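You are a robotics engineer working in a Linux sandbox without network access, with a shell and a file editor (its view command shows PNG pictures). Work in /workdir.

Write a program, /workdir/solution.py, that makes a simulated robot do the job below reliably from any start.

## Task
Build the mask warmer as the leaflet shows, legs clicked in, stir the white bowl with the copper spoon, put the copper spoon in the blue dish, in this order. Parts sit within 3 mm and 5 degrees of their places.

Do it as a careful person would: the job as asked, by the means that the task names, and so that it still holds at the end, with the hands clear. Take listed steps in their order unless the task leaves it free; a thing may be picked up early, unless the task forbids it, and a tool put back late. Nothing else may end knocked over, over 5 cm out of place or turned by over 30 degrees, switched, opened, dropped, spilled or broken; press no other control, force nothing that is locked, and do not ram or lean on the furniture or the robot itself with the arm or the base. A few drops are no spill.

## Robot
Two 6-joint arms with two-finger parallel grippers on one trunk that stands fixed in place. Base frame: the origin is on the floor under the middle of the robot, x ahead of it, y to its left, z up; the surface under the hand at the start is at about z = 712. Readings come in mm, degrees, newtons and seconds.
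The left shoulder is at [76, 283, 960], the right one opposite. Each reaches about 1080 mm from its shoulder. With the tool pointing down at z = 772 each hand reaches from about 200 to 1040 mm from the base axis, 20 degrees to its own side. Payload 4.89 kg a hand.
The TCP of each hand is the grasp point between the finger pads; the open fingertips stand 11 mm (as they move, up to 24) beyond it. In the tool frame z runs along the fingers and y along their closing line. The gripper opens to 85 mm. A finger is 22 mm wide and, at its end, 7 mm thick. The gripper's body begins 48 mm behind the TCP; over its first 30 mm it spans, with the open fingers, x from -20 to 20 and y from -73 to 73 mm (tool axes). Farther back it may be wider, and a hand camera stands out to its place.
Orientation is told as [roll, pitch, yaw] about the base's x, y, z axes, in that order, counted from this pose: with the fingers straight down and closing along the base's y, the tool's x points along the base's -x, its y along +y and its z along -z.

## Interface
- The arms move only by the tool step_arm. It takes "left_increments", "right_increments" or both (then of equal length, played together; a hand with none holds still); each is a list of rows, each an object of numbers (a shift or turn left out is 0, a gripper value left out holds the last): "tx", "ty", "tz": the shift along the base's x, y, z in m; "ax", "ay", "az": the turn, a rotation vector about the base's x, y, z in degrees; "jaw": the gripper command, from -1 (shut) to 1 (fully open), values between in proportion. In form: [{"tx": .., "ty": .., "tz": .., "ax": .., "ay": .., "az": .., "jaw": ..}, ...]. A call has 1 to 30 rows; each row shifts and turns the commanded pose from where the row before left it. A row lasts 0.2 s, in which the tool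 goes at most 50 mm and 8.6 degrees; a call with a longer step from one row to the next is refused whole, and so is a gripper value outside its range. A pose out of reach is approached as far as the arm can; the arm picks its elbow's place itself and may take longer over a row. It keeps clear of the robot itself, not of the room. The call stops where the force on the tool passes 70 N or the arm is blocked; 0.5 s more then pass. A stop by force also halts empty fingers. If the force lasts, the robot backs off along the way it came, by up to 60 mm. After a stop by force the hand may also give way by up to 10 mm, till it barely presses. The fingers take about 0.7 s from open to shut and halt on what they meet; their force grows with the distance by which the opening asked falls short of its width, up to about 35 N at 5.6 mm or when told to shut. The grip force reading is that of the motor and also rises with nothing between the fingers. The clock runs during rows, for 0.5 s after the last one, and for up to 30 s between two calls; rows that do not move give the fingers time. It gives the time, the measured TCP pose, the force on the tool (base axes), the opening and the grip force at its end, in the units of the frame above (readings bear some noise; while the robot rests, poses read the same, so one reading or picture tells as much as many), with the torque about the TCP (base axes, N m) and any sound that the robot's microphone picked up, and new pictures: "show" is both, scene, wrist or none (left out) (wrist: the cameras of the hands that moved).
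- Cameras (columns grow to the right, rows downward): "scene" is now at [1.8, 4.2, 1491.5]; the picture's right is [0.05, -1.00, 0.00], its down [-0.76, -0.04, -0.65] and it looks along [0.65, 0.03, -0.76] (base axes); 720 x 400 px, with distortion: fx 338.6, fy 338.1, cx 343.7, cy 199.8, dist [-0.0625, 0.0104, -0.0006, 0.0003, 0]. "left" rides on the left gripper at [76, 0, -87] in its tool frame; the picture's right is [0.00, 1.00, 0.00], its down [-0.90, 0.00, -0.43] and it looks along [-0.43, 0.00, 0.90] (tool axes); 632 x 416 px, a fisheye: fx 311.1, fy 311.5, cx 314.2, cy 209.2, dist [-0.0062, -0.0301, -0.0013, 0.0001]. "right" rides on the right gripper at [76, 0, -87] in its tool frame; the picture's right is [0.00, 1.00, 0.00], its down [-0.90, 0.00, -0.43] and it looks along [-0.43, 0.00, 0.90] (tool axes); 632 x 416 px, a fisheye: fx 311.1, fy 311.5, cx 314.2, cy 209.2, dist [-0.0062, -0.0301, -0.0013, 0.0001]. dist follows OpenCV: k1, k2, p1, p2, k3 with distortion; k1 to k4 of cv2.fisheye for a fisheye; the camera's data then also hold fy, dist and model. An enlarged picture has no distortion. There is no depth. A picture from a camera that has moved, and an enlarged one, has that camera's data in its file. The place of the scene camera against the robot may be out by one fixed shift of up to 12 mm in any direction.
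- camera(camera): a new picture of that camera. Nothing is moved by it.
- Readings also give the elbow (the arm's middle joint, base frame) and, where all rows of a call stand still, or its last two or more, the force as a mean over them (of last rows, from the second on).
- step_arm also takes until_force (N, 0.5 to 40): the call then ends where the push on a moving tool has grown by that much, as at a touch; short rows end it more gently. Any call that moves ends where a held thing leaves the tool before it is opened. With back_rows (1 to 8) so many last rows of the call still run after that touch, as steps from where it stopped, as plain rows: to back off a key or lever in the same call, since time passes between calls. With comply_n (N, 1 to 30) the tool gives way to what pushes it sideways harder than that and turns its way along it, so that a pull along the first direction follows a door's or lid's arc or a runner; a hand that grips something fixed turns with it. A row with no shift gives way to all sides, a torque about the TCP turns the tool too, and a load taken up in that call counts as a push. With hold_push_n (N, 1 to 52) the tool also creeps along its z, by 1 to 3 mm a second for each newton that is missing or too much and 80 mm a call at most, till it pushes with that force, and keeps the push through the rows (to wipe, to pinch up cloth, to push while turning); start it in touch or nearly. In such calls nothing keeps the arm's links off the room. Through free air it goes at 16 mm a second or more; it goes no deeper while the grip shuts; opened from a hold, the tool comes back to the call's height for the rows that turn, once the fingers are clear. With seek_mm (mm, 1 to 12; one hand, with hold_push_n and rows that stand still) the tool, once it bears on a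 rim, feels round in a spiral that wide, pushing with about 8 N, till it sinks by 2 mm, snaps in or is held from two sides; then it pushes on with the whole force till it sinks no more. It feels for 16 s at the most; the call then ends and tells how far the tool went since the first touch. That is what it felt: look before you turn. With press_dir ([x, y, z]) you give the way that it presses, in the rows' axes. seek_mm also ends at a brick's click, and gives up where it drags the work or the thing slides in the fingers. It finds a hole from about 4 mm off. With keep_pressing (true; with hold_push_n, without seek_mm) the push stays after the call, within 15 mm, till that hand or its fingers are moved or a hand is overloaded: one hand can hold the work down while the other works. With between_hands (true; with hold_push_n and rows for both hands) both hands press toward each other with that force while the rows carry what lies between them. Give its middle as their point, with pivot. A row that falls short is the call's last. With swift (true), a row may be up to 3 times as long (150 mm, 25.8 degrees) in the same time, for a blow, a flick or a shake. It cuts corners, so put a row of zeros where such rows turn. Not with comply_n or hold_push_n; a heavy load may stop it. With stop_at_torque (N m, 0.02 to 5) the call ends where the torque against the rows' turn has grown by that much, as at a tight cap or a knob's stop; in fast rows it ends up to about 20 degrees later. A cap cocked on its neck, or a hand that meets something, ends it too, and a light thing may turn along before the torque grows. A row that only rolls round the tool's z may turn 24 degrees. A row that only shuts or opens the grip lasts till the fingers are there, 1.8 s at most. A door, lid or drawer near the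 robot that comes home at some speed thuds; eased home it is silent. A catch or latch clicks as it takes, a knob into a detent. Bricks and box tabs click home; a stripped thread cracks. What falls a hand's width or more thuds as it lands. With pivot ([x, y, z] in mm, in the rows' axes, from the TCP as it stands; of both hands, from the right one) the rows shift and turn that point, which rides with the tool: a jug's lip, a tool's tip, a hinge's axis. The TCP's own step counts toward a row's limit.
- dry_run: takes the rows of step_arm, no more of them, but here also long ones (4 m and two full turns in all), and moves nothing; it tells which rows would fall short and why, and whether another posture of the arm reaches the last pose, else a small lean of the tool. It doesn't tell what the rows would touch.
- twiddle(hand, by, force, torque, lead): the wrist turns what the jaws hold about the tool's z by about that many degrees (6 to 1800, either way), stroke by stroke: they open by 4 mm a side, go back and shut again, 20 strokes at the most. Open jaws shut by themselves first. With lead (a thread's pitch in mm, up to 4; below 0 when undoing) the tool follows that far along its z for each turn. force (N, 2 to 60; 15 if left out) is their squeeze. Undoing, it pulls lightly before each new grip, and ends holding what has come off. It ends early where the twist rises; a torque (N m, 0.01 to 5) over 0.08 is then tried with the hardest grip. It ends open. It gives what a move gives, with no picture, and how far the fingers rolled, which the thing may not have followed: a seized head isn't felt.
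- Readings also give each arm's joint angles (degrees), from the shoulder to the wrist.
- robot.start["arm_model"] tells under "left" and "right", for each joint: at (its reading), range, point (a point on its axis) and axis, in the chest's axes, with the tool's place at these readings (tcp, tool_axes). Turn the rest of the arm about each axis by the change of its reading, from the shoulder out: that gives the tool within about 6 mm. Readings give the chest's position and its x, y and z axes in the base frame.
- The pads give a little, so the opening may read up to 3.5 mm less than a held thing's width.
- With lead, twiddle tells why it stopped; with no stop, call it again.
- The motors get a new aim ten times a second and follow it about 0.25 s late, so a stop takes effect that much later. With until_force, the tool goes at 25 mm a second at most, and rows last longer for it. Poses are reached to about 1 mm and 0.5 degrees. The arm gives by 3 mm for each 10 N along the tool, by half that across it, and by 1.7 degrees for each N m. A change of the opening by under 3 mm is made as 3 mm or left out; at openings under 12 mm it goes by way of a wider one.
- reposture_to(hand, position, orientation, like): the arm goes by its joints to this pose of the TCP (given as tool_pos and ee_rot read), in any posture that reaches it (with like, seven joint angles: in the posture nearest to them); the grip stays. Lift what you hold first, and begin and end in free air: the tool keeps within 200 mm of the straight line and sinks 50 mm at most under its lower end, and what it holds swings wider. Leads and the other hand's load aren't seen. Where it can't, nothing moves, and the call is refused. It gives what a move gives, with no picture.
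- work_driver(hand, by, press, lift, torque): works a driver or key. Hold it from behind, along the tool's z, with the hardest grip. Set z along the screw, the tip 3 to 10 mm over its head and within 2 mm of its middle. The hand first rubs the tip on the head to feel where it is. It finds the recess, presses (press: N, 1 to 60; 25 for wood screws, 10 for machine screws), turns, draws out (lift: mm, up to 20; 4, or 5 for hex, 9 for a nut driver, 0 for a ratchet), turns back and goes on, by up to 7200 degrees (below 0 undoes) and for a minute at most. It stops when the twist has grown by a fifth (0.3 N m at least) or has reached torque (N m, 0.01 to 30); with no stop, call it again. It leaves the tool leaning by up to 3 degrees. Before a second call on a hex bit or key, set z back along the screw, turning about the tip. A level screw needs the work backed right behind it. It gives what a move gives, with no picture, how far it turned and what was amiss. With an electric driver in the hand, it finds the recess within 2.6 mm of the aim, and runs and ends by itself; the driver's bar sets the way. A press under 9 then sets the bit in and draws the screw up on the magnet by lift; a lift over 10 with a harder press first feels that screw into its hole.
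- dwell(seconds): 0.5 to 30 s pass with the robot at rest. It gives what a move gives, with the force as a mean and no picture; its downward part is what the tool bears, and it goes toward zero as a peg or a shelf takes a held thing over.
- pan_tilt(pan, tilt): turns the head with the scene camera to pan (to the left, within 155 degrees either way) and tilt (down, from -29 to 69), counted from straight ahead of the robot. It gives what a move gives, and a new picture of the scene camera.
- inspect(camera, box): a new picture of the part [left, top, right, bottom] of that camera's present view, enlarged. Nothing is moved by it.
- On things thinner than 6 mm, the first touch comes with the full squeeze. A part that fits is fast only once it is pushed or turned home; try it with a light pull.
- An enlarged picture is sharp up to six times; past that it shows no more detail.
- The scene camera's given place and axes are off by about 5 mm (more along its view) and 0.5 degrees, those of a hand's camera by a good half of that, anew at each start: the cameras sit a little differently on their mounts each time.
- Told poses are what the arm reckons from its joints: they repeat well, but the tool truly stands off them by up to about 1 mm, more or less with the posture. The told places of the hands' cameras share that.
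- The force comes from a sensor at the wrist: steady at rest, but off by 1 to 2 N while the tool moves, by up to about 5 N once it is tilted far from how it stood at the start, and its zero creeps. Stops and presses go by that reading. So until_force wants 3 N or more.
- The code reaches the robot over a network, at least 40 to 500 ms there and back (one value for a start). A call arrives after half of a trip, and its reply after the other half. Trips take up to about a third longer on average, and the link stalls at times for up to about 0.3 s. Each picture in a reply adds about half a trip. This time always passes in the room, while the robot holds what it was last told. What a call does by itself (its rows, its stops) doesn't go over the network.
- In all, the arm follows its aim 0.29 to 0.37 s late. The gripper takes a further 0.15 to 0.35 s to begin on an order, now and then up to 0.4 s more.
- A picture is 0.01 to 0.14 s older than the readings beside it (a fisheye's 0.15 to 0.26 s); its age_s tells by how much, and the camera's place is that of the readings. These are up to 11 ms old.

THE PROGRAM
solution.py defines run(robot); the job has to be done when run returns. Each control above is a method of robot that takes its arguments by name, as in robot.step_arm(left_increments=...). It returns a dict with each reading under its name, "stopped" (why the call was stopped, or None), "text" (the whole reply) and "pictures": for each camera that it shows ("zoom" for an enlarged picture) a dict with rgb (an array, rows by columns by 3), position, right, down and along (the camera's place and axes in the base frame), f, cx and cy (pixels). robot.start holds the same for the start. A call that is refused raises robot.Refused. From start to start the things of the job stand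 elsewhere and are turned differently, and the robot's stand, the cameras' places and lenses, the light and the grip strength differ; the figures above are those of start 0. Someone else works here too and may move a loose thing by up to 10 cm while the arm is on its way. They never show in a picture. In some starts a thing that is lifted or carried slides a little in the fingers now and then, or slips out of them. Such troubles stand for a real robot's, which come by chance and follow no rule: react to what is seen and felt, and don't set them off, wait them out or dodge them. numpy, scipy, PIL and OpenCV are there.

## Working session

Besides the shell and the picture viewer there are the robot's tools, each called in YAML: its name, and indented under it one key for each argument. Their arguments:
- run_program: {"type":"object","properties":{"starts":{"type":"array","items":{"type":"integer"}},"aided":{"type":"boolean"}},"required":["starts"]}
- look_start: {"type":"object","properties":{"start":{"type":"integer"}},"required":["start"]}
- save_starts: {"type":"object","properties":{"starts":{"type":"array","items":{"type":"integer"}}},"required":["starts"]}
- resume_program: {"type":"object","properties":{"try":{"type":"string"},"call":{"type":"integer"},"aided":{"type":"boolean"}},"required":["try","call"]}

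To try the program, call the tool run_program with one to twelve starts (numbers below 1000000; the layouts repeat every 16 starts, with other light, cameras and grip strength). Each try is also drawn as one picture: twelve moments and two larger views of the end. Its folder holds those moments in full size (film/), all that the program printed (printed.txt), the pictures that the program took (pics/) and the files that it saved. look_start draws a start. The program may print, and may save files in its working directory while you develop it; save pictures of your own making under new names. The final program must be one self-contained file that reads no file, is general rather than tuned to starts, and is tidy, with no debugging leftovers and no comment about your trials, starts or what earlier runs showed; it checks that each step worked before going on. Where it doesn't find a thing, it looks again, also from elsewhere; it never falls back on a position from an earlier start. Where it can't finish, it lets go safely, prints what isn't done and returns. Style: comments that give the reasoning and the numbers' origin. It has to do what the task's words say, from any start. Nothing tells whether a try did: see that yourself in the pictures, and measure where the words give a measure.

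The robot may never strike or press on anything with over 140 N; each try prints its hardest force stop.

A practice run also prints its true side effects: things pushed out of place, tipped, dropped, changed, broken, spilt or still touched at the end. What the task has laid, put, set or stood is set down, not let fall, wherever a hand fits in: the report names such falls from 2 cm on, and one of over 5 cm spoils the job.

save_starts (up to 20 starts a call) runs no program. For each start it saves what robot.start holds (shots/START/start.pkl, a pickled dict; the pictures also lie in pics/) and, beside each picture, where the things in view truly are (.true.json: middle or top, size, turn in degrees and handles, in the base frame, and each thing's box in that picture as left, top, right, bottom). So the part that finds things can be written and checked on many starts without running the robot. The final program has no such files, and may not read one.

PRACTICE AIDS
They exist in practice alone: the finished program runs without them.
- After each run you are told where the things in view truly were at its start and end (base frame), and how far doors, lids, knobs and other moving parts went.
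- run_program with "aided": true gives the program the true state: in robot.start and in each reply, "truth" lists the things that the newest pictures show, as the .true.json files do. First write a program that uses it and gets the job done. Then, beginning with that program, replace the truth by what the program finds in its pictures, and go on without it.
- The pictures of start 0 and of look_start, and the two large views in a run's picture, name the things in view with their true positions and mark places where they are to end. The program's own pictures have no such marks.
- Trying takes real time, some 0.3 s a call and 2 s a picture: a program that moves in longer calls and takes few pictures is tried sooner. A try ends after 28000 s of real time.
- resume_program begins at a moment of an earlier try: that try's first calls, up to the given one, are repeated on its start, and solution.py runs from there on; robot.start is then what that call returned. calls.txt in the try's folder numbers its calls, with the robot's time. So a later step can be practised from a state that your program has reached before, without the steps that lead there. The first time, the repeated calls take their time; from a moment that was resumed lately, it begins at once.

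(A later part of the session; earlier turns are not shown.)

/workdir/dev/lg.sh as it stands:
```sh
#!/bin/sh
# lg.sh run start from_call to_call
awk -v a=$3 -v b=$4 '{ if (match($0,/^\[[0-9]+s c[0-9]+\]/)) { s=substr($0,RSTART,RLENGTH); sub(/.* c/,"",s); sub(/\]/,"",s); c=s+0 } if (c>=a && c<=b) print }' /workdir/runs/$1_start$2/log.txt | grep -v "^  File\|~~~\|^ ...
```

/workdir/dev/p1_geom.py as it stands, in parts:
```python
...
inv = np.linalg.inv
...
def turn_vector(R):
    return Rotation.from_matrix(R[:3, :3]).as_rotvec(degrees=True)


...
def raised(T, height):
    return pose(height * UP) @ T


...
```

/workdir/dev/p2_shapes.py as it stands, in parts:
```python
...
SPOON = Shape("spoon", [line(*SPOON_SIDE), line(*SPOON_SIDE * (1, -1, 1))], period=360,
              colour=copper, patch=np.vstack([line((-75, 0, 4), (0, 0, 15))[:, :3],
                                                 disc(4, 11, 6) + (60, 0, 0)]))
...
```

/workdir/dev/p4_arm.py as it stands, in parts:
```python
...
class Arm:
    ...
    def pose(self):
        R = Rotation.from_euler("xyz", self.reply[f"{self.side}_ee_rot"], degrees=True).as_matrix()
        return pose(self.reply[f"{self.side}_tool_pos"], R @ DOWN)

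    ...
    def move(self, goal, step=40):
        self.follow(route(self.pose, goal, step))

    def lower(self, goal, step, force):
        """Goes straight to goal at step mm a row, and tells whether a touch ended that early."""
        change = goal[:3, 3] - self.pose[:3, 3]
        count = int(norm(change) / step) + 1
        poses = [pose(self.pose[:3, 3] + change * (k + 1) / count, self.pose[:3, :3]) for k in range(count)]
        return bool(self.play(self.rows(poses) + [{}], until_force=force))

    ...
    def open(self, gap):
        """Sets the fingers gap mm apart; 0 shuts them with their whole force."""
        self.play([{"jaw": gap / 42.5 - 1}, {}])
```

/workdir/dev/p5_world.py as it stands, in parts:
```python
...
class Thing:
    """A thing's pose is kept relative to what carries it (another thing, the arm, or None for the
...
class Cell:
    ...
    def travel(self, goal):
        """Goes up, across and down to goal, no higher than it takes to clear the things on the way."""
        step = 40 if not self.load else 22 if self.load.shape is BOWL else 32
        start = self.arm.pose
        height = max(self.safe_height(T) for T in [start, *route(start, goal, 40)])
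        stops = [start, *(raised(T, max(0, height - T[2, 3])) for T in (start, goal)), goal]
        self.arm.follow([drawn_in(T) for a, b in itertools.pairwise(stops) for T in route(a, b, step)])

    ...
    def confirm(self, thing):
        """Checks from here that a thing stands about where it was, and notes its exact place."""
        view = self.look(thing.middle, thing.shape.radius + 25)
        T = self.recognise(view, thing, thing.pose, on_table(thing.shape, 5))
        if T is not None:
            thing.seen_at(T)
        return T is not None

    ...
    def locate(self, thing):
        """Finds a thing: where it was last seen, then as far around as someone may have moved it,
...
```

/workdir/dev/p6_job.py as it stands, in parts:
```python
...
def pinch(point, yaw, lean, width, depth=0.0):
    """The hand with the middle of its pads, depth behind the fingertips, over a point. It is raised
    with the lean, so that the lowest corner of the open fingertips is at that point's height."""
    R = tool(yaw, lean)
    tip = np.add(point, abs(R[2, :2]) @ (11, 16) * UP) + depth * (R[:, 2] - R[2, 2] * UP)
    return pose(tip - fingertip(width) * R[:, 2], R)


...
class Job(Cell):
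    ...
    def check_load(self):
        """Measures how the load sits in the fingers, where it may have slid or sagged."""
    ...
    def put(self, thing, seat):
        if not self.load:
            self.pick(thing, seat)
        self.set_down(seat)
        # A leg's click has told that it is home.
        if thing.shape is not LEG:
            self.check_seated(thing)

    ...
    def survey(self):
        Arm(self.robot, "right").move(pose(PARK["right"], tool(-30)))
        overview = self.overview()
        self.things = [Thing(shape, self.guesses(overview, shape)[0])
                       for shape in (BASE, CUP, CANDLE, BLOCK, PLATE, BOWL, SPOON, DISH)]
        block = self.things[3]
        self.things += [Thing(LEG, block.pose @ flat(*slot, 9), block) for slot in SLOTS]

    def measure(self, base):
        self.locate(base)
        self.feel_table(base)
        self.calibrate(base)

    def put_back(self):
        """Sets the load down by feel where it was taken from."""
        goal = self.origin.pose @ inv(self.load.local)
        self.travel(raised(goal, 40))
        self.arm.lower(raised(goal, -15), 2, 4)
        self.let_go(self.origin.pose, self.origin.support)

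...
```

View /workdir/runs/036_start36/film.png

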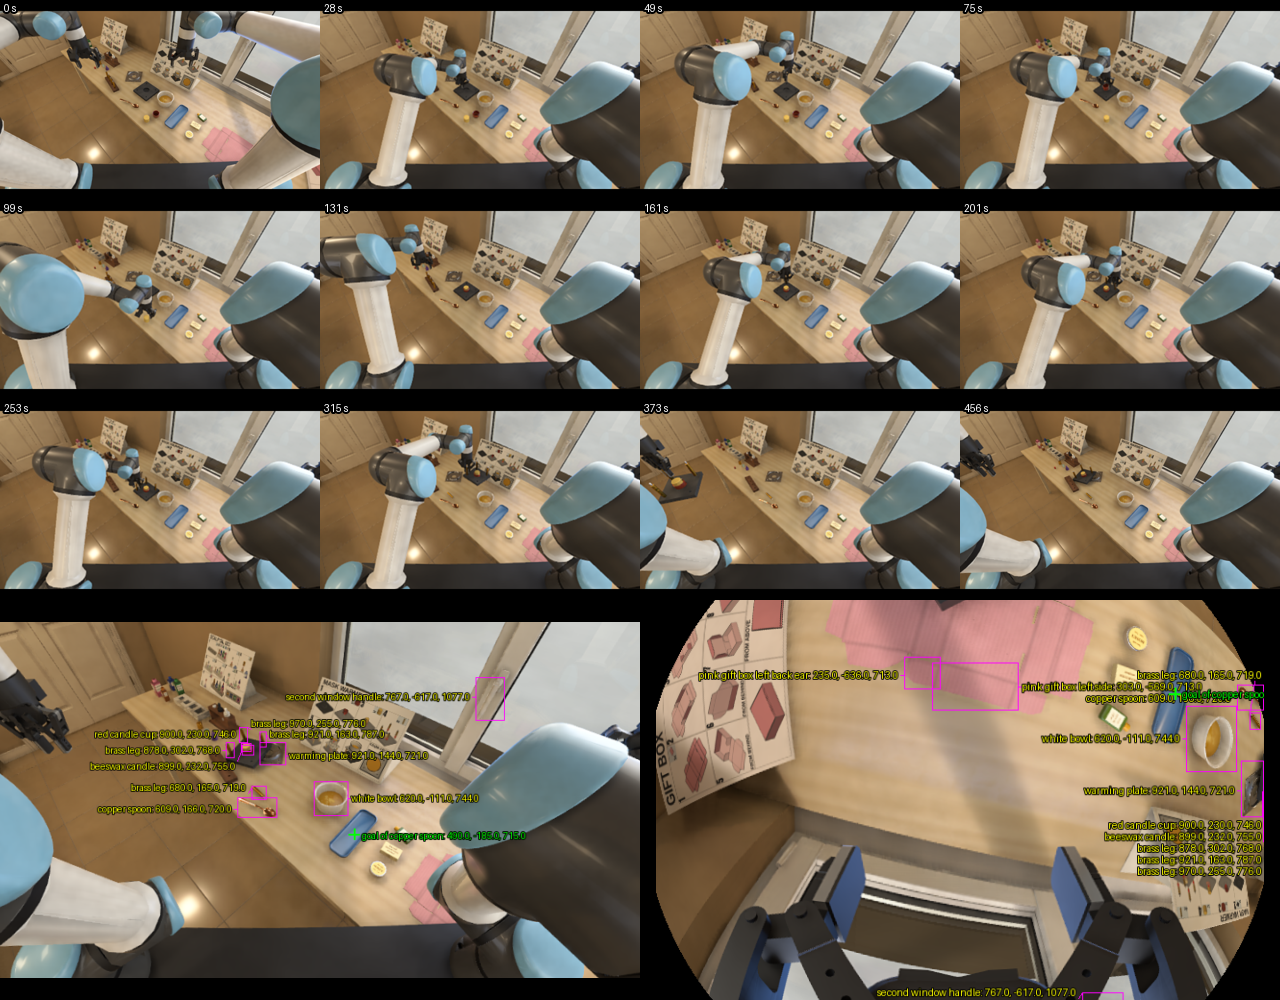

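```bash
cd /workdir/runs; L=../dev/lg.sh; F="^Trouble\|lower (False\|line_up\|confirm.* ok"; echo 33; $L 036 33 246 257 150 | grep -v "$F"; echo 34; $L 036 34 274 281 150| grep -v "$F"; echo 38; $L 036 38 208 218 150| grep -v "$F"; echo 39; $L 036 39 82 88 150| grep -v "$F";  $L 036 39 238 268 150| grep -v "$F"
```

```text
33
[553s c248] #71 check_load spoon ok (556.5,-187.8,737.7 y-40.9 t7.5) d=[ 0.1 -0. -0. ] r=[ 0.6 -0.5 -0. ] ag=0.78/90 col=0.02
 in hand spoon [ 1. 0.9 -1.1] [-7.1 1. 2.6] w 9.9
[556s c251] #73 check_load spoon ok (555.1,-188.3,738.8 y-41.2 t2.4) d=[-0.1 0.1 0. ] r=[ 0. 0. -0.] ag=0.84/92 col=0.09
 in hand spoon [0.1 0.7 0.7] [-2.1 0.6 0.6] w 9.9
[562s c253] lower (True, ([-0.1, -0.3, 9.8]), [0.0, -2.1, 1.3], '(555.6,-189.1,722.2 y-41.2 t0.4)')
[562s c254] #74 check_load spoon ok (555.3,-189.2,722.1 y-41.3 t2.8) d=[-0.2 -0. 0.1] r=[-0.7 0.6 -0.1] ag=0.70/92 col=0.00
 in hand spoon [-0.3 -0.1 -0.1] [ 2.3 0.1 -1. ] w 9.9
[580s c255] [529.5, -162.0, 743.9] w 9.9 g 23.4 F [-2.3, -0.9, 8.1] ['the left tool went since the first touch: [0.4, 0.1, 0.0]']
[582s c256] TROUBLE the spoon did not go into its place
[583s c257] [529.4, -162.0, 744.0] w 9.9 g 23.2 F [-0.6, -2.4, 0.0] []
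34
[663s c276] #89 check_load spoon ok (372.0,-304.4,737.4 y140.3 t1.3) d=[ 0. -0.1 0.1] r=[-0.1 0.2 -0. ] ag=0.88/97 col=0.69
 in hand spoon [ 0. -0.4 0.4] [1.3 0.4 0.2] w 10.0
[669s c278] lower (True, ([ 0.5, -0.6, 7. ]), [-0.5, -0.4, 1.0], '(372.8,-304.9,718.6 y140.3 t0.3)')
[669s c279] #90 check_load spoon ok (373.5,-304.3,718.4 y140.5 t6.5) d=[ 0.2 0. -0.1] r=[ 0.8 -0.6 -0. ] ag=0.84/100 col=0.69
 in hand spoon [ 0.7 0.6 -0.3] [-6.4 0.4 -1.4] w 10.0
[688s c280] [396.9, -328.8, 742.4] w 10.0 g 27.8 F [1.5, 1.2, 6.7] ['the left tool went since the first touch: [0.0, -1.0, 0.0]']
[689s c281] TROUBLE the spoon did not go into its place
38
[395s c210] #65 check_load bowl ok (657.5,-45.0,822.9 y14.0 t7.0) d=[ 0.1 0.1 -0.1] r=[ 0. -0. -0.] ag=0.71/177 col=0.70
 in hand bowl [-3.4 -4.6 -8.7] [7.1 0.5 0.1] w 7.1
[399s c213] #67 check_load bowl ok (660.7,-42.0,830.4 y14.1 t0.9) d=[-0. -0. 0.] r=[-0. 0. -0.] ag=0.74/176 col=0.66
 in hand bowl [ 0.6 -1.2 -0.5] [ 0.8 -0.7 0.4] w 7.1
[404s c215] lower (True, ([-0.2, -0.5, 6.5]), [1.6, 0.8, -1.8], '(660.2,-41.9,806.4 y14.6 t0.1)')
[404s c216] #68 check_load bowl ok (658.6,-43.2,807.5 y14.8 t0.5) d=[-0.3 -0.2 0.2] r=[-0.1 0.1 0.1] ag=0.71/161 col=0.65
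 in hand bowl [-1.5 -1.3 1.1] [-0. 0.5 -0. ] w 7.1
[423s c217] [628.7, -96.0, 869.5] w 6.9 g 29.2 F [4.1, 1.5, 5.0] ['the left tool went since the first touch: [-0.3, 0.1, -1.0]']
[425s c218] TROUBLE the bowl did not go into its place
39
[162s c83] lower (True, ([ 0.2, 0.1, 14. ]), [0.1, 0.1, 1.2], '(771.7,-4.8,732.7 y59.9 t0.0)')
[164s c84] [771.4, -5.0, 807.0] w 14.0 g 28.5 F [0.1, 0.9, 9.5] []
[185s c87] [770.7, -5.3, 804.6] w 14.0 g 29.3 F [2.2, 1.3, 5.5] ['the left tool went since the first touch: [-0.6, -0.3, -2.6]']
[187s c88] TROUBLE the leg did not click
[487s c239] lower (True, ([-0.2, -0.2, 3.7]), [-0.1, 0.4, 1.8], '')
[489s c241] [579.2, 122.9, 738.7] w 10.0 g 28.6 F [0.0, 0.5, 1.3] []
[492s c243] #68 check_load spoon ok (597.8,153.9,748.4 y60.3 t9.1) d=[-0.1 -0. 0.1] r=[ 0.4 0.4 -0.1] ag=0.71/103 col=0.57
 in hand spoon [-2.1 -0.7 6.4] [ 8.3 -3.4 2.1] w 10.0
[502s c247] #70 check_load spoon ok (649.3,-65.4,975.7 y160.6 t30.9) d=[-0. -0. -0.1] r=[-0.1 0.1 -0. ] ag=0.83/103 col=1.00
 in hand spoon [-0.3 -1.6 0.1] [ 3.4 -1.1 1.1] w 10.0
[502s c248] plan ('spoon', 'pick', ([-29., 735., 5.]), 'lean', 0, 'place', ([-27., 516., 1.]))
[575s c263] #72 check_load spoon NO (648.1,-62.6,977.4 y160.8 t26.1) d=[-0.1 0. -0.5] r=[ 0. 0.2 -0. ] ag=0.51/85 col=0.09
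[575s c263] TROUBLE the spoon is not in the fingers as it was taken
[577s c264] [672.4, -71.9, 1008.0] w 2.4 g 23.3 F [-0.4, 0.5, 0.1] []
[581s c268] #74 check_load spoon NO (651.1,-64.9,976.9 y161.8 t31.5) d=[-0.6 0.1 0.3] r=[ 0. 1.7 -0.3] ag=0.47/88 col=0.09
[581s c268] TROUBLE the spoon is not in the fingers as it was taken
```

```bash
cd /workdir/dev; cat > e.py <<'E'
def run(robot):
    import io,contextlib
    np.set_printoptions(suppress=True,precision=1)
    job=Job(robot); arm=job.arm; out=[]
    with contextlib.redirect_stdout(io.StringIO()):
        job.survey(); base,cup,candle,_,plate,bowl,spoon,dish,*legs=job.things; job.measure(base)
        for x,w,off,sq in ((-30,10,1.2,0),(-30,10,1.2,8.5),(5,5.5,1.2,0),(14,4.5,1.2,0),(22,4,1.2,0),(-55,12,1.2,0),(14,4.5,-1.2,0)):
            job.locate(spoon); grip=pinch((x,off,0),0,(0,-24),w,6)
            arm.open(18); job.travel(raised(spoon.pose@grip,30)); job.confirm(spoon); goal=spoon.pose@grip
            arm.move(raised(goal,30)); arm.lower(raised(goal,4),4,7); arm.lower(raised(goal,-4),1.5,3.5); arm.open(sq)
            job.origin=Thing(SPOON,spoon.pose); spoon.put(spoon.pose,arm); spoon.local[1,3]=0; L=spoon.local.copy(); arm.move(raised(arm.pose,30),6); row=[x,off,sq,arm.reply['left_grip_force']]
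            for k in range(5):
                try: job.check_load(); row.append((turn_vector(inv(L)@spoon.local).round().tolist(),arm.gap))
                except Trouble: row.append(('?',arm.gap))
                if k<4: arm.reply=robot.dwell(seconds=30)
            out.append(row); job.put_back()
    for r in out: print(str(r).replace('.0,',',').replace('.0]',']'))
E
cat p1_geom.py p2_shapes.py p3_vision.py p4_arm.py p5_world.py p6_job.py e.py | grep -v '#DBG' > ../solution.py
```

```text
(no output)
```

run_program:
  starts: [40]

```text
start 40: the program ran to its end; ended at 1173 s after 183 calls; force stops 0; side effects: none; picture: runs/037_start40/film.png
truly, at the start (base frame, mm): red candle cup middle [549.0, -94.0, 727.0], turned 27.0 degrees; beeswax candle middle [464.0, -51.0, 732.0], turned 40.0 degrees; warming plate middle [997.0, 149.0, 721.0], turned 74.0 degrees; white bowl middle [685.0, -172.0, 744.0], turned 158.0 degrees; brass leg middle [921.0, 298.0, 765.0], turned -38.0 degrees; brass leg middle [891.0, 258.0, 765.0], turned -38.0 degrees; brass leg middle [860.0, 219.0, 765.0], turned -38.0 degrees; brass leg middle [829.0, 179.0, 765.0], turned -38.0 degrees; copper spoon middle [627.0, 135.0, 720.0], turned 41.0 degrees; blue dish top [553.0, -272.0, 715.0], turned -52.0 degrees; second window handle middle [803.0, -652.0, 1077.0], turned to 0.0 degrees (shut 0.0, open 90.0); blue dish middle [553.0, -272.0, 719.0], turned -52.0 degrees; flat oil bottle middle [512.0, -389.0, 721.0], turned -55.0 degrees; leaflet middle [968.0, -198.0, 845.0], turned -134.0 degrees; wrapped shea bar middle [446.0, -333.0, 722.0], turned -127.0 degrees
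truly, at the end (base frame, mm): red candle cup middle [549.0, -94.0, 727.0], turned 27.0 degrees; beeswax candle middle [464.0, -51.0, 732.0], turned 40.0 degrees; warming plate middle [997.0, 149.0, 721.0], turned 74.0 degrees; white bowl middle [685.0, -172.0, 744.0], turned 158.0 degrees; brass leg middle [921.0, 298.0, 765.0], turned -38.0 degrees; brass leg middle [891.0, 258.0, 765.0], turned -38.0 degrees; brass leg middle [860.0, 219.0, 765.0], turned -38.0 degrees; brass leg middle [829.0, 179.0, 765.0], turned -38.0 degrees; copper spoon middle [649.0, 130.0, 720.0], turned 31.0 degrees; blue dish top [553.0, -272.0, 715.0], turned -52.0 degrees; warmer base middle [768.0, -4.0, 722.0], turned -135.0 degrees; leg block middle [875.0, 238.0, 722.0], turned -128.0 degrees; blue dish middle [553.0, -272.0, 719.0], turned -52.0 degrees; pink gift box left side middle [338.0, -605.0, 713.0], turned to 0.0 degrees (shut 90.0, open 0.0); pink gift box left back ear middle [271.0, -672.0, 713.0], turned to 0.0 degrees (shut 90.0, open 0.0); leaflet middle [968.0, -198.0, 845.0], turned -134.0 degrees
truly, parts that move: second window handle turns from 0 (shut) to 90 (open) degrees: 0 at the start, 0 to 0 on the way, 0 at the end; pink gift box left side turns from 90 (shut) to 0 (open) degrees: 0 at the start, 0 to 0 on the way, 0 at the end; pink gift box left back ear turns from 90 (shut) to 0 (open) degrees: 0 at the start, 0 to 0 on the way, 0 at the end
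[-30, 1.2, 0, 40.5, ([0, 0, -0], 10.0), ([1, 1, -0], 10.0), ([2, 1, -0], 10.0), ([1, 1, -0], 10.0), ([5, 1, 0], 10.0)]
[-30, 1.2, 8.5, 5.6, ([-3, 1, -1], 10.0), ([-7, 2, -1], 10.0), ([-2, 5, 0], 10.0), ([0, 7, 0], 10.0), ([0, 8, 0], 10.0)]
[5, 1.2, 0, 36.9, ('?', 4.5), ('?', 4.5), ('?', 4.0), ('?', 4.5), ('?', 4.5)]
[14, 1.2, 0, 36.2, ('?', 3.5), ('?', 3.5), ('?', 3.5), ('?', 3.5), ('?', 3.5)]
[22, 1.2, 0, 33, ('?', 0.0), ('?', 0.0), ('?', 0.0), ('?', 0.0), ('?', 0.0)]
[-55, 1.2, 0, 40.9, ([-2, -0, -1], 13.2), ([1, 0, 1], 12.8), ([1, 0, 1], 12.8), ([1, 0, 1], 12.8), ([2, 0, 1], 12.8)]
[14, -1.2, 0, 40.3, ([1, 2, 0], 6.8), ([-2, 4, 1], 6.8), ([-4, 4, 0], 6.8), ([-5, 6, 0], 6.8), ([-6, 7, 1], 6.8)]
```

```bash
cd /workdir/dev; ls; wc -l p*.py dbg.py; cat build.sh; cat p1_geom.py p2_shapes.py
```

```text
all.py
blob.py
build.sh
dbg.py
e.py
e1.py
e2.py
e3.py
e4.py
e5.py
ex.sh
final.py
fixes.pkl
geo.pkl
geo.py
h.py
kin.py
layouts.json
lg.sh
lib0.py
mont.py
obs.py
p1_geom.py
p2_shapes.py
p3_vision.py
p4_arm.py
p5_world.py
p6_job.py
t1.py
t2.py
t3.py
t4.py
t5.py
t6.py
util.py
vt.py
   68 p1_geom.py
  178 p2_shapes.py
  212 p3_vision.py
  121 p4_arm.py
  235 p5_world.py
  388 p6_job.py
   66 dbg.py
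 1268 total
#!/bin/sh
cd /workdir/dev
cat p1_geom.py p2_shapes.py p3_vision.py p4_arm.py p5_world.py p6_job.py > all.py
grep -v '#DBG' all.py > final.py
if [ "$1" = final ]; then cp final.py ../solution.py; else cat all.py dbg.py > ../solution.py; fi
python -c "import time;t=time.time();exec(open('/workdir/solution.py').read());print('ok',round(time.time()-t,1))"
import functools
import itertools

import cv2
import numpy as np
from scipy.ndimage import median_filter
from scipy.optimize import least_squares
from scipy.spatial.transform import Rotation


# ------------------------------------------------------------------ poses
# A pose is a 4x4 matrix, in mm, in the base frame unless it is said otherwise.

TABLE = 712.0
UP = np.array([0.0, 0.0, 1.0])
inv = np.linalg.inv
norm = np.linalg.norm


def turn(vector):
    """Rotation matrix of a rotation vector in degrees."""
    return Rotation.from_rotvec(np.asarray(vector, float), degrees=True).as_matrix()


def turn_vector(R):
    return Rotation.from_matrix(R[:3, :3]).as_rotvec(degrees=True)


def pose(place=(0, 0, 0), R=np.eye(3)):
    T = np.eye(4)
    T[:3, :3], T[:3, 3] = R, place
    return T


def flat(x, y, z, yaw=0.0):
    return pose((x, y, z), turn(yaw * UP))


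def raised(T, height):
    return pose(height * UP) @ T


def nudged(T, d):
    """T shifted by d[:3] and turned about its own origin by d[3:] (degrees)."""
    return pose(T[:3, 3] + d[:3], turn(d[3:]) @ T[:3, :3])


def apply(T, points):
    return np.asarray(points, float) @ T[:3, :3].T + T[:3, 3]


def heading(vector):
    return np.degrees(np.arctan2(vector[1], vector[0]))


def tilt(T):
    """Angle between a part's own up and the vertical."""
    return np.degrees(np.arccos(np.clip(T[2, 2], -1, 1)))


def apart(A, B):
    """Level distance between two poses."""
    return norm(A[:2, 3] - B[:2, 3])


def wrap(angle, period=360):
    return (angle + period / 2) % period - period / 2


# ------------------------------------------------------------------ shapes
# The parts are found by their edges, which hold up under any light. Each shape has its
# origin in the middle of its underside. The sizes were measured in enlarged pictures.

def line(*corners, step=3.0):
    """Points along a chain of corners, each with its direction."""
    rows = []
    for a, b in itertools.pairwise(np.array(corners, float)):
        count = max(1, round(norm(b - a) / step))
        share = (np.arange(count)[:, None] + 0.5) / count
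        rows.append(np.hstack([a + share * (b - a), np.tile((b - a) / norm(b - a), (count, 1))]))
    return np.vstack(rows)


def circle(radius, z, x=0.0, y=0.0):
    a = np.linspace(0, 2 * np.pi, int(np.clip(3 * radius, 20, 90)), endpoint=False)
    c, s = np.cos(a), np.sin(a)
    return np.column_stack([x + radius * c, y + radius * s, z + 0 * a, -s, c, 0 * a])


def oblong(x, y, z, corner=0.0):
    """A rectangle of these half sizes with rounded corners."""
    angles = np.radians(np.linspace(0, 90, 5 if corner else 1))
    ring = [(sx * (x - corner) + corner * np.cos(a + k * np.pi / 2),
             sy * (y - corner) + corner * np.sin(a + k * np.pi / 2), z)
            for k, (sx, sy) in enumerate([(1, 1), (-1, 1), (-1, -1), (1, -1)]) for a in angles]
    return line(*ring, ring[0])


class Box:
    def __init__(self, low, high):
        self.low, self.high = np.minimum(low, high), np.maximum(low, high)

    def crossed(self, start, way):
        a, b = (self.low - start) / way, (self.high - start) / way
        enter, leave = np.minimum(a, b).max(1), np.maximum(a, b).min(1)
        return np.maximum(enter, 0) < np.minimum(leave, 1)

    def points(self):
        """Points on its faces, closer together than a leg is thick."""
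        ticks = [np.linspace(a, b, int((b - a) / 9) + 2) for a, b in zip(self.low, self.high)]
        grid = np.stack(np.meshgrid(*ticks), -1).reshape(-1, 3)
        return grid[((grid == self.low) | (grid == self.high)).any(1)]


class Tube:
    """An upright tube, solid if its inner radius is 0."""

    def __init__(self, inner, outer, low, high):
        self.inner, self.outer, self.low, self.high = inner, outer, low, high

    def crossed(self, start, way):
        ends = np.clip((np.array([[self.low], [self.high]]) - start[:, 2]) / way[:, 2], 0, 1)
        first, last = ends.min(0), ends.max(0)
        nearest = -(start[:, :2] * way[:, :2]).sum(1) / (way[:, :2] ** 2).sum(1)
        radii = [norm(start[:, :2] + t[:, None] * way[:, :2], axis=1)
                 for t in (first, last, np.clip(nearest, first, last))]
        return (first < last) & (radii[2] < self.outer) & (np.maximum(*radii[:2]) >= self.inner)

    def points(self):
        return np.vstack([circle(self.outer, z)[:, :3] for z in (self.low, self.high)])


class Shape:
    """edges: points with directions. solids: what hides edges. walls: round walls, whose outline
    depends on the viewpoint, as (radius, z) below and above. period: the turn after which it
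    looks the same (0 if round). colour: a test, and points where it should hold."""

    def __init__(self, name, edges, solids=(), walls=(), period=0, colour=None, patch=None):
        self.name, self.edges = name, np.vstack(edges)
        self.solids, self.walls, self.period = solids, walls, period
        self.colour, self.patch = colour, patch
        self.radius = norm(self.edges[:, :2], axis=1).max()
        self.points = np.vstack([self.edges[::3, :3], *(solid.points() for solid in solids)])
        self.height = self.points[:, 2].max()

    def outline(self, T, eye):
        """The edges as seen from the point eye, in the shape's own frame."""
        eye = apply(inv(T), eye)
        rows = [self.edges]
        for (r0, z0), (r1, z1) in self.walls:
            slope = (r1 - r0) / (z1 - z0)
            reach = (r0 + slope * (eye[2] - z0)) / max(norm(eye[:2]), 1e-6)
            if abs(reach) < 1:
                for side in (-1, 1):
                    a = np.arctan2(eye[1], eye[0]) + side * np.arccos(reach)
                    out = np.array([np.cos(a), np.sin(a), 0])
                    rows.append(line(r0 * out + z0 * UP, r1 * out + z1 * UP, step=2.0))
        return np.vstack(rows)


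def disc(inner, outer, z):
    return np.vstack([circle(r, z)[::3, :3] for r in np.linspace(inner, outer, 3)])


# Colours are told against the table around the thing, which takes the light's own colour out:
# how much lighter, redder (red over green) and yellower (green over blue), in logarithms.
def glass_red(light, red, yellow):
    return (light < -0.2) & (red > 0.26)


def wax(light, red, yellow):
    return (light > 0.02) & (red < 0.09) & (yellow - red > 0.08)


def oil(light, red, yellow):
    return yellow > 0.3


def blue(light, red, yellow):
    return (light > -0.3) & (red + yellow < -0.3)


def slate(light, red, yellow):
    return (light < -0.1) & (red + yellow < -0.15)


def walnut(light, red, yellow):
    return (light < -0.2) & (red > 0)


def copper(light, red, yellow):
    return red > 0.11


SOCKETS = [(x, y) for x in (-52, 52) for y in (-52, 52)]
SLOTS = [(x, 0) for x in (-75, -25, 25, 75)]
BASE = Shape("base", [oblong(75, 75, 20), circle(25, 20)] + [circle(4.5, 20, *s) for s in SOCKETS],
             [Box((-74, -74, 0), (74, 74, 19.5))], period=90,
             colour=slate, patch=disc(35, 65, 20))
BLOCK = Shape("leg block", [oblong(100, 25, 20)], [Box((-99, -24, 0), (99, 24, 19.5))], period=180,
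              colour=walnut, patch=oblong(92, 18, 20)[::2, :3])
CUP = Shape("cup", [circle(24, 30), circle(21, 30), circle(24, 0)], [Tube(21.5, 23.5, 0, 29.5)],
            [((24, 0), (24, 30))], colour=glass_red, patch=disc(17, 22, 30))
CANDLE = Shape("candle", [circle(18.9, 39.3), circle(18.9, 1)], [Tube(0, 18.4, 0, 39)],
               [((19, 1), (19, 39))], colour=wax, patch=disc(5, 14, 40))
LEG = Shape("leg", [circle(7, 77), circle(7, 11)], [Tube(0, 3.5, 0, 11), Tube(0, 6.7, 11, 76.5), Tube(0, 3.2, 77, 89)],
            [((7, 11), (7, 77))])
PLATE = Shape("plate", [oblong(70, 70, 5), circle(20, 5), circle(55.5, 18.5), circle(53.5, 16)]
              + [circle(4, 5, *s) for s in SOCKETS],
              [Box((-69, -69, 0), (69, 69, 4.5)), Tube(54.5, 57.5, 5, 17.5)], period=90)
BOWL = Shape("bowl", [circle(61.2, 63), circle(59, 64.5), circle(49, 22), circle(50.2, 0.7)],
             [Tube(0, 49.8, 0, 20), Tube(51.5, 54, 20, 45), Tube(54, 57, 45, 58), Tube(56.5, 60.5, 58, 62.5)],
             colour=oil, patch=disc(30, 44, 22))
DISH = Shape("dish", [oblong(107, 37, 13, 18)], [Box((-100, -30, 0), (100, 30, 3))], period=180,
             colour=blue, patch=oblong(80, 15, 5)[::2, :3])
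# One side of the spoon, from the end of its handle to the tip of its bowl: x, half width, z.
SPOON_SIDE = np.array([
    (-87.5, 0, 2), (-85, 4.2, 2), (-80, 6.2, 2.5), (-64, 6, 5), (-44, 5, 8), (-24, 3.5, 11.8), (-4, 2.8, 15),
    (16, 2, 14.5), (26, 2, 11), (34.5, 2, 8), (37, 7, 8), (44, 12.8, 8), (53, 15.9, 8), (62, 16.5, 8),
    (73, 14, 8), (82, 8.5, 8), (87.5, 0, 8)])
SPOON = Shape("spoon", [line(*SPOON_SIDE), line(*SPOON_SIDE * (1, -1, 1))], period=360,
              colour=copper, patch=np.vstack([line((-75, 0, 4), (0, 0, 15))[:, :3],
                                                 disc(4, 11, 6) + (60, 0, 0)]))


def fingertip(gap):
    """How far the fingertips stand beyond the TCP: the linkage swings them on an arc."""
    return np.interp(gap, [0, 14, 25, 37, 48, 60, 85], [23.9, 24.4, 24.0, 22.8, 21.2, 18.8, 11.1])


def hand_solids(gap):
    """The gripper in the tool frame, a little oversize, for masking it in its camera's pictures."""
    tip, half = fingertip(gap), gap / 2
    solids = [Box((-40, -48, -260), (40, 48, -62))]
    for s in (-1, 1):
        solids += [Box((-13, s * (half - 0.7), tip - 40), (13, s * (half + 10), tip + 2)),
                   Box((-11, s * half, tip - 40), (11, s * (half + 17), tip - 5)),
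                   Box((-21, s * (half - 1), tip - 60), (21, s * (half + 24), tip - 38)),
                   Box((-21, s * 5, -85), (21, s * (67 + gap / 9), tip - 56))]
    return solids


@functools.cache
def hand_points(gap):
    """Points all over the gripper and the housing of its camera, in the tool frame."""
    return np.vstack([box.points() for box in [*hand_solids(gap), Box((45, -24, -125), (102, 24, -70))]])
```

```bash
cd /workdir/dev; cat p3_vision.py
```

```text
# ------------------------------------------------------------------ pictures

class View:
    """A picture with its camera. blockers: (pose, solids) of what rides with that camera."""

    def __init__(self, picture, blockers=()):
        self.picture, self.blockers = picture, list(blockers)
        axes = np.column_stack([picture[k] for k in ("right", "down", "along")])
        self.camera = pose(picture["position"], axes)

    def logs(self):
        """In logarithms an edge is as strong in shade as in the sun; the 20 keeps the grain down."""
        return np.log(cv2.GaussianBlur(np.float32(self.picture["rgb"]), (0, 0), 0.8) + 20)

    def project(self, points):
        c = self.picture
        x, y, z = np.moveaxis(apply(inv(self.camera), points), -1, 0)
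        if c.get("model") == "fisheye":
            r = np.hypot(x, y) + 1e-9
            a = np.arctan2(r, z)
            scale = np.where(a < 1.05, a * np.polyval([*c["dist"][::-1], 1], a * a), 9) / r
        else:
            scale = 1 / np.maximum(z, 1e-3)
            if c.get("model") == "radial":
                # Only for aiming enlargements, so the tiny tangential terms are left out.
                scale = scale * np.polyval([c["dist"][1], c["dist"][0], 1], (x * x + y * y) * scale ** 2)
        return np.stack([c["f"] * x * scale + c["cx"], c.get("fy", c["f"]) * y * scale + c["cy"]], -1)

    def inside(self, pixels, border=3):
        return ((pixels >= border) & (pixels < np.array(self.picture["rgb"].shape[1::-1]) - border)).all(-1)

    def sees(self, points, blockers=()):
        """Which points are in the picture and not behind one of the solids."""
        eye = self.camera[:3, 3]
        seen = self.inside(self.project(points))
        starts = points + 0.8 * (eye - points) / norm(eye - points, axis=1, keepdims=True)
        for T, solids in [*self.blockers, *blockers]:
            start = apply(inv(T), starts)
            way = apply(inv(T), eye) - start + 1e-7
            for solid in solids:
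                seen &= ~solid.crossed(start, way)
        return seen

    def pixel(self, point):
        """The size of a pixel at that point, in mm."""
        return norm(point - self.camera[:3, 3]) / self.picture["f"]

    def tints(self):
        """Each pixel's lightness, redness and yellowness against the median of the 30 cm around it."""
        cell = max(4.0, 20 * self.picture["f"] / (self.camera[2, 3] - TABLE))
        coarse = cv2.resize(self.logs, None, fx=1 / cell, fy=1 / cell, interpolation=cv2.INTER_AREA)
        around = cv2.resize(median_filter(coarse, (15, 15, 1)), self.logs.shape[1::-1])
        return (self.logs - around) @ np.float32([[1 / 3, 1, 0], [1 / 3, -1, 1], [1 / 3, 0, -1]])

    def tinted(self, colour, points):
        """Which of these points (rows by columns of them) pass that colour test."""
        pixels = self.project(points)
        return colour(*np.moveaxis(sample(self.tints, pixels), -1, 0)) & self.inside(pixels)


def stitched(tiles):
    """One picture from enlargements that share their camera's place and axes."""
    f = tiles[0]["f"]
    corners = np.vstack([(np.array([(0, 0), t["rgb"].shape[1::-1]]) - (t["cx"], t["cy"])) * f / t["f"]
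                         for t in tiles])
    (left, top), (width, height) = corners.min(0), np.ptp(corners, axis=0).astype(int)
    rgb = np.zeros((height, width, 3), np.uint8)
    for t in tiles:
        k = f / t["f"]
        shift = np.array([[k, 0, -left - k * t["cx"]], [0, k, -top - k * t["cy"]]])
        cv2.warpAffine(np.uint8(t["rgb"]), shift, (width, height), rgb, borderMode=cv2.BORDER_TRANSPARENT)
    return dict(tiles[0], rgb=rgb, fy=f, cx=-left, cy=-top)


def sample(image, pixels):
    return cv2.remap(image, np.clip(pixels, -9, 9999).astype(np.float32), None, cv2.INTER_LINEAR,
                     borderMode=cv2.BORDER_REPLICATE)


def edge_matches(view, shape, T, window, others=()):
    """For each visible edge point of the shape at T, the picture's edge within window mm of it.
    Gives the points (shape frame), the edges' pixels, their normals, and whether one was found."""
    rows = shape.outline(T, view.camera[:3, 3])
    rows = rows[view.sees(apply(T, rows[:, :3]), [(T, shape.solids), *others])]
    if not len(rows):
        return np.zeros((0, 3)), np.zeros((0, 2)), np.zeros((0, 2)), np.zeros(0, bool)
    pixels = view.project(apply(T, rows[:, :3]))
    along = view.project(apply(T, rows[:, :3] + 0.1 * rows[:, 3:])) - pixels
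    along /= norm(along, axis=1, keepdims=True) + 1e-12
    normal = along[:, ::-1] * (1, -1)
    span = max(2.0, window / view.pixel(T[:3, 3]))
    offsets = np.arange(-np.ceil(span) - 2, np.ceil(span) + 2.1, 0.5)
    across = pixels[:, None] + offsets[:, None] * normal[:, None]
    profile = np.mean([sample(view.logs, across + k * along[:, None]) for k in (-1.5, 0, 1.5)], 0)
    slope = norm(profile[:, 2:] - profile[:, :-2], axis=2)
    before, here, after, offsets = slope[:, :-2], slope[:, 1:-1], slope[:, 2:], offsets[2:-2]
    # The table's grain and soft shadows stay under 0.02 a pixel. Of several edges a strong,
    # near one is taken.
    peak = (here >= before) & (here > after) & (here > 0.02) & (abs(offsets) <= span)
    merit = peak * np.sqrt(here) * np.exp(-(offsets / span) ** 2)
    index = np.arange(len(rows)), merit.argmax(1)
    curve = np.minimum(before[index] - 2 * here[index] + after[index], -1e-9)
    offset = offsets[index[1]] + np.clip(0.25 * (before[index] - after[index]) / curve, -0.5, 0.5)
    return rows[:, :3], pixels + offset[:, None] * normal, normal, merit.max(1) > 0


def misses(view, T, matches):
    """How far, in pixels, the shape at T lies from the edges that were matched."""
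    points, edges, normal, found = matches
    return ((view.project(apply(T, points[found])) - edges[found]) * normal[found]).sum(1)


def agreement(view, shape, T, others=()):
    """The share of the shape's visible edge points that lie on an edge, and their number."""
    matches = edge_matches(view, shape, T, 1.0, others)
    close = abs(misses(view, T, matches)) < max(1.2, 0.5 / view.pixel(T[:3, 3]))
    return close.sum() / max(1, len(matches[0])), len(matches[0])


def fit(view, shape, T, freedom, others=(), windows=(4, 2, 1, 1)):
    """Draws the shape from T onto the picture's edges. freedom holds the ways in which it may
    move, one a row, each as long as such a move is likely to be."""
    freedom = np.array(freedom, float)
    x, unit = np.zeros(len(freedom)), np.eye(len(freedom))
    for window in windows:
        matches = edge_matches(view, shape, nudged(T, x @ freedom), window, others)
        scale = max(0.6, window / 4 / view.pixel(T[:3, 3]))
        for _ in range(3):
            miss, *moved = [misses(view, nudged(T, (x + d) @ freedom), matches) / scale for d in (0, *0.01 * unit)]
            slopes = (moved - miss) / 0.01
            # Stray edges count less. Neighbours err alike, so all together count as 20 readings.
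            weights = 20 / max(20, len(miss)) / (1 + miss ** 2)
            x -= np.linalg.solve(slopes * weights @ slopes.T + unit, slopes * weights @ miss + x)
    return nudged(T, x @ freedom)


def wide_fit(view, shape, T, freedom, others=()):
    """fit draws the shape over no more than some 3 mm, so it is begun anew from either side along
    each freedom, for as long as that makes clearly more of the edges agree."""
    T = fit(view, shape, T, freedom, others)
    share = agreement(view, shape, T, others)[0]
    while True:
        tries = [fit(view, shape, nudged(T, k * np.array(way)), freedom, others)
                 for way in freedom for k in (-3, -2, -1, 0, 1, 2, 3)]
        shares = [agreement(view, shape, other, others)[0] for other in tries]
        if max(shares) < share + 0.04:
            return T
        T, share = tries[np.argmax(shares)], max(shares)


def on_table(shape, shift=10.0):
    """The freedom of a thing that stands: it slides, and turns unless it is round."""
    return np.diag([shift, shift, 0, 0, 0, 6])[[0, 1, 5] if shape.period else [0, 1]]


def colour_share(view, shape, T, others=()):
    if shape.colour is None:
        return 1.0
    points = apply(T, shape.patch)
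    points = points[view.sees(points, others)]
    return view.tinted(shape.colour, points[None]).mean() if len(points) else 0.0


def search(view, shape, centre, reach, cell, count=4):
    """The likeliest poses of a shape that stands at the height of centre, within reach of it.
    The picture is redrawn as a plan at each height where the shape has edges, and the edges of
    the plan are matched against the shape's, at every place and turn."""
    rim = int(shape.radius / cell) + 2
    ticks = np.arange(-int(reach / cell) - rim, int(reach / cell) + rim + 1) * cell
    grid = np.stack([*np.meshgrid(ticks, ticks), np.zeros((len(ticks),) * 2)], -1) + centre
    rows = shape.edges[(shape.edges[:, 2] > 1.5)]
    levels = np.round(rows[:, 2] / 4)
    smooth = cv2.GaussianBlur(view.logs, (0, 0), max(0.3, 0.35 * cell / view.pixel(centre)))
    plans = {}
    for level in np.unique(levels):
        pixels = view.project(grid + rows[levels == level, 2].mean() * UP)
        dy, dx = np.gradient(sample(smooth, pixels), axis=(0, 1))
        # Directions as doubled angles, so that light-to-dark and dark-to-light count alike;
        # the strength levels off, so that a faint whole outline beats a bright piece of one.
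        weight = view.inside(pixels) / ((dx * dx + dy * dy).sum(2) + 0.04 ** 2)
        plans[level] = [cv2.GaussianBlur(np.float32(weight * part.sum(2)), (0, 0), 0.8)
                        for part in (dx * dx - dy * dy, 2 * dx * dy)]
    if shape.colour:
        tinted = np.float32(view.tinted(shape.colour, grid + shape.patch[:, 2].mean() * UP))

    def match(plan, points, values):
        stamp = np.zeros((2 * rim + 1,) * 2, np.float32)
        cells = np.round(points[:, :2] / cell).astype(int) + rim
        np.add.at(stamp, (cells[:, 1], cells[:, 0]), values)
        return cv2.matchTemplate(plan, stamp, cv2.TM_CCORR)

    yaws = np.arange(0, shape.period or 1, np.degrees(2 * cell / shape.radius) if shape.period else 1)
    best, best_yaw = -np.inf, 0.0
    for yaw in yaws:
        R = turn(yaw * UP)
        doubled = 2 * (np.arctan2(rows[:, 4], rows[:, 3]) + np.radians(yaw + 90))
        score = sum(match(plan, rows[levels == level, :3] @ R.T, wave(doubled[levels == level]) / len(rows))
                    for level, pair in plans.items() for plan, wave in zip(pair, (np.cos, np.sin)))
        if shape.colour:
            score = score * (0.3 + 0.7 * match(tinted, shape.patch @ R.T, 1 / len(shape.patch)))
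        best, best_yaw = np.maximum(score, best), np.where(score > best, yaw, best_yaw)
    places = grid[rim:-rim, rim:-rim]
    found = []
    for _ in range(count):
        index = np.unravel_index(best.argmax(), best.shape)
        found.append((float(best[index]), flat(*places[index], best_yaw[index])))
        best[norm(places - places[index], axis=2) < 0.4 * shape.radius] = -np.inf
    return found
```

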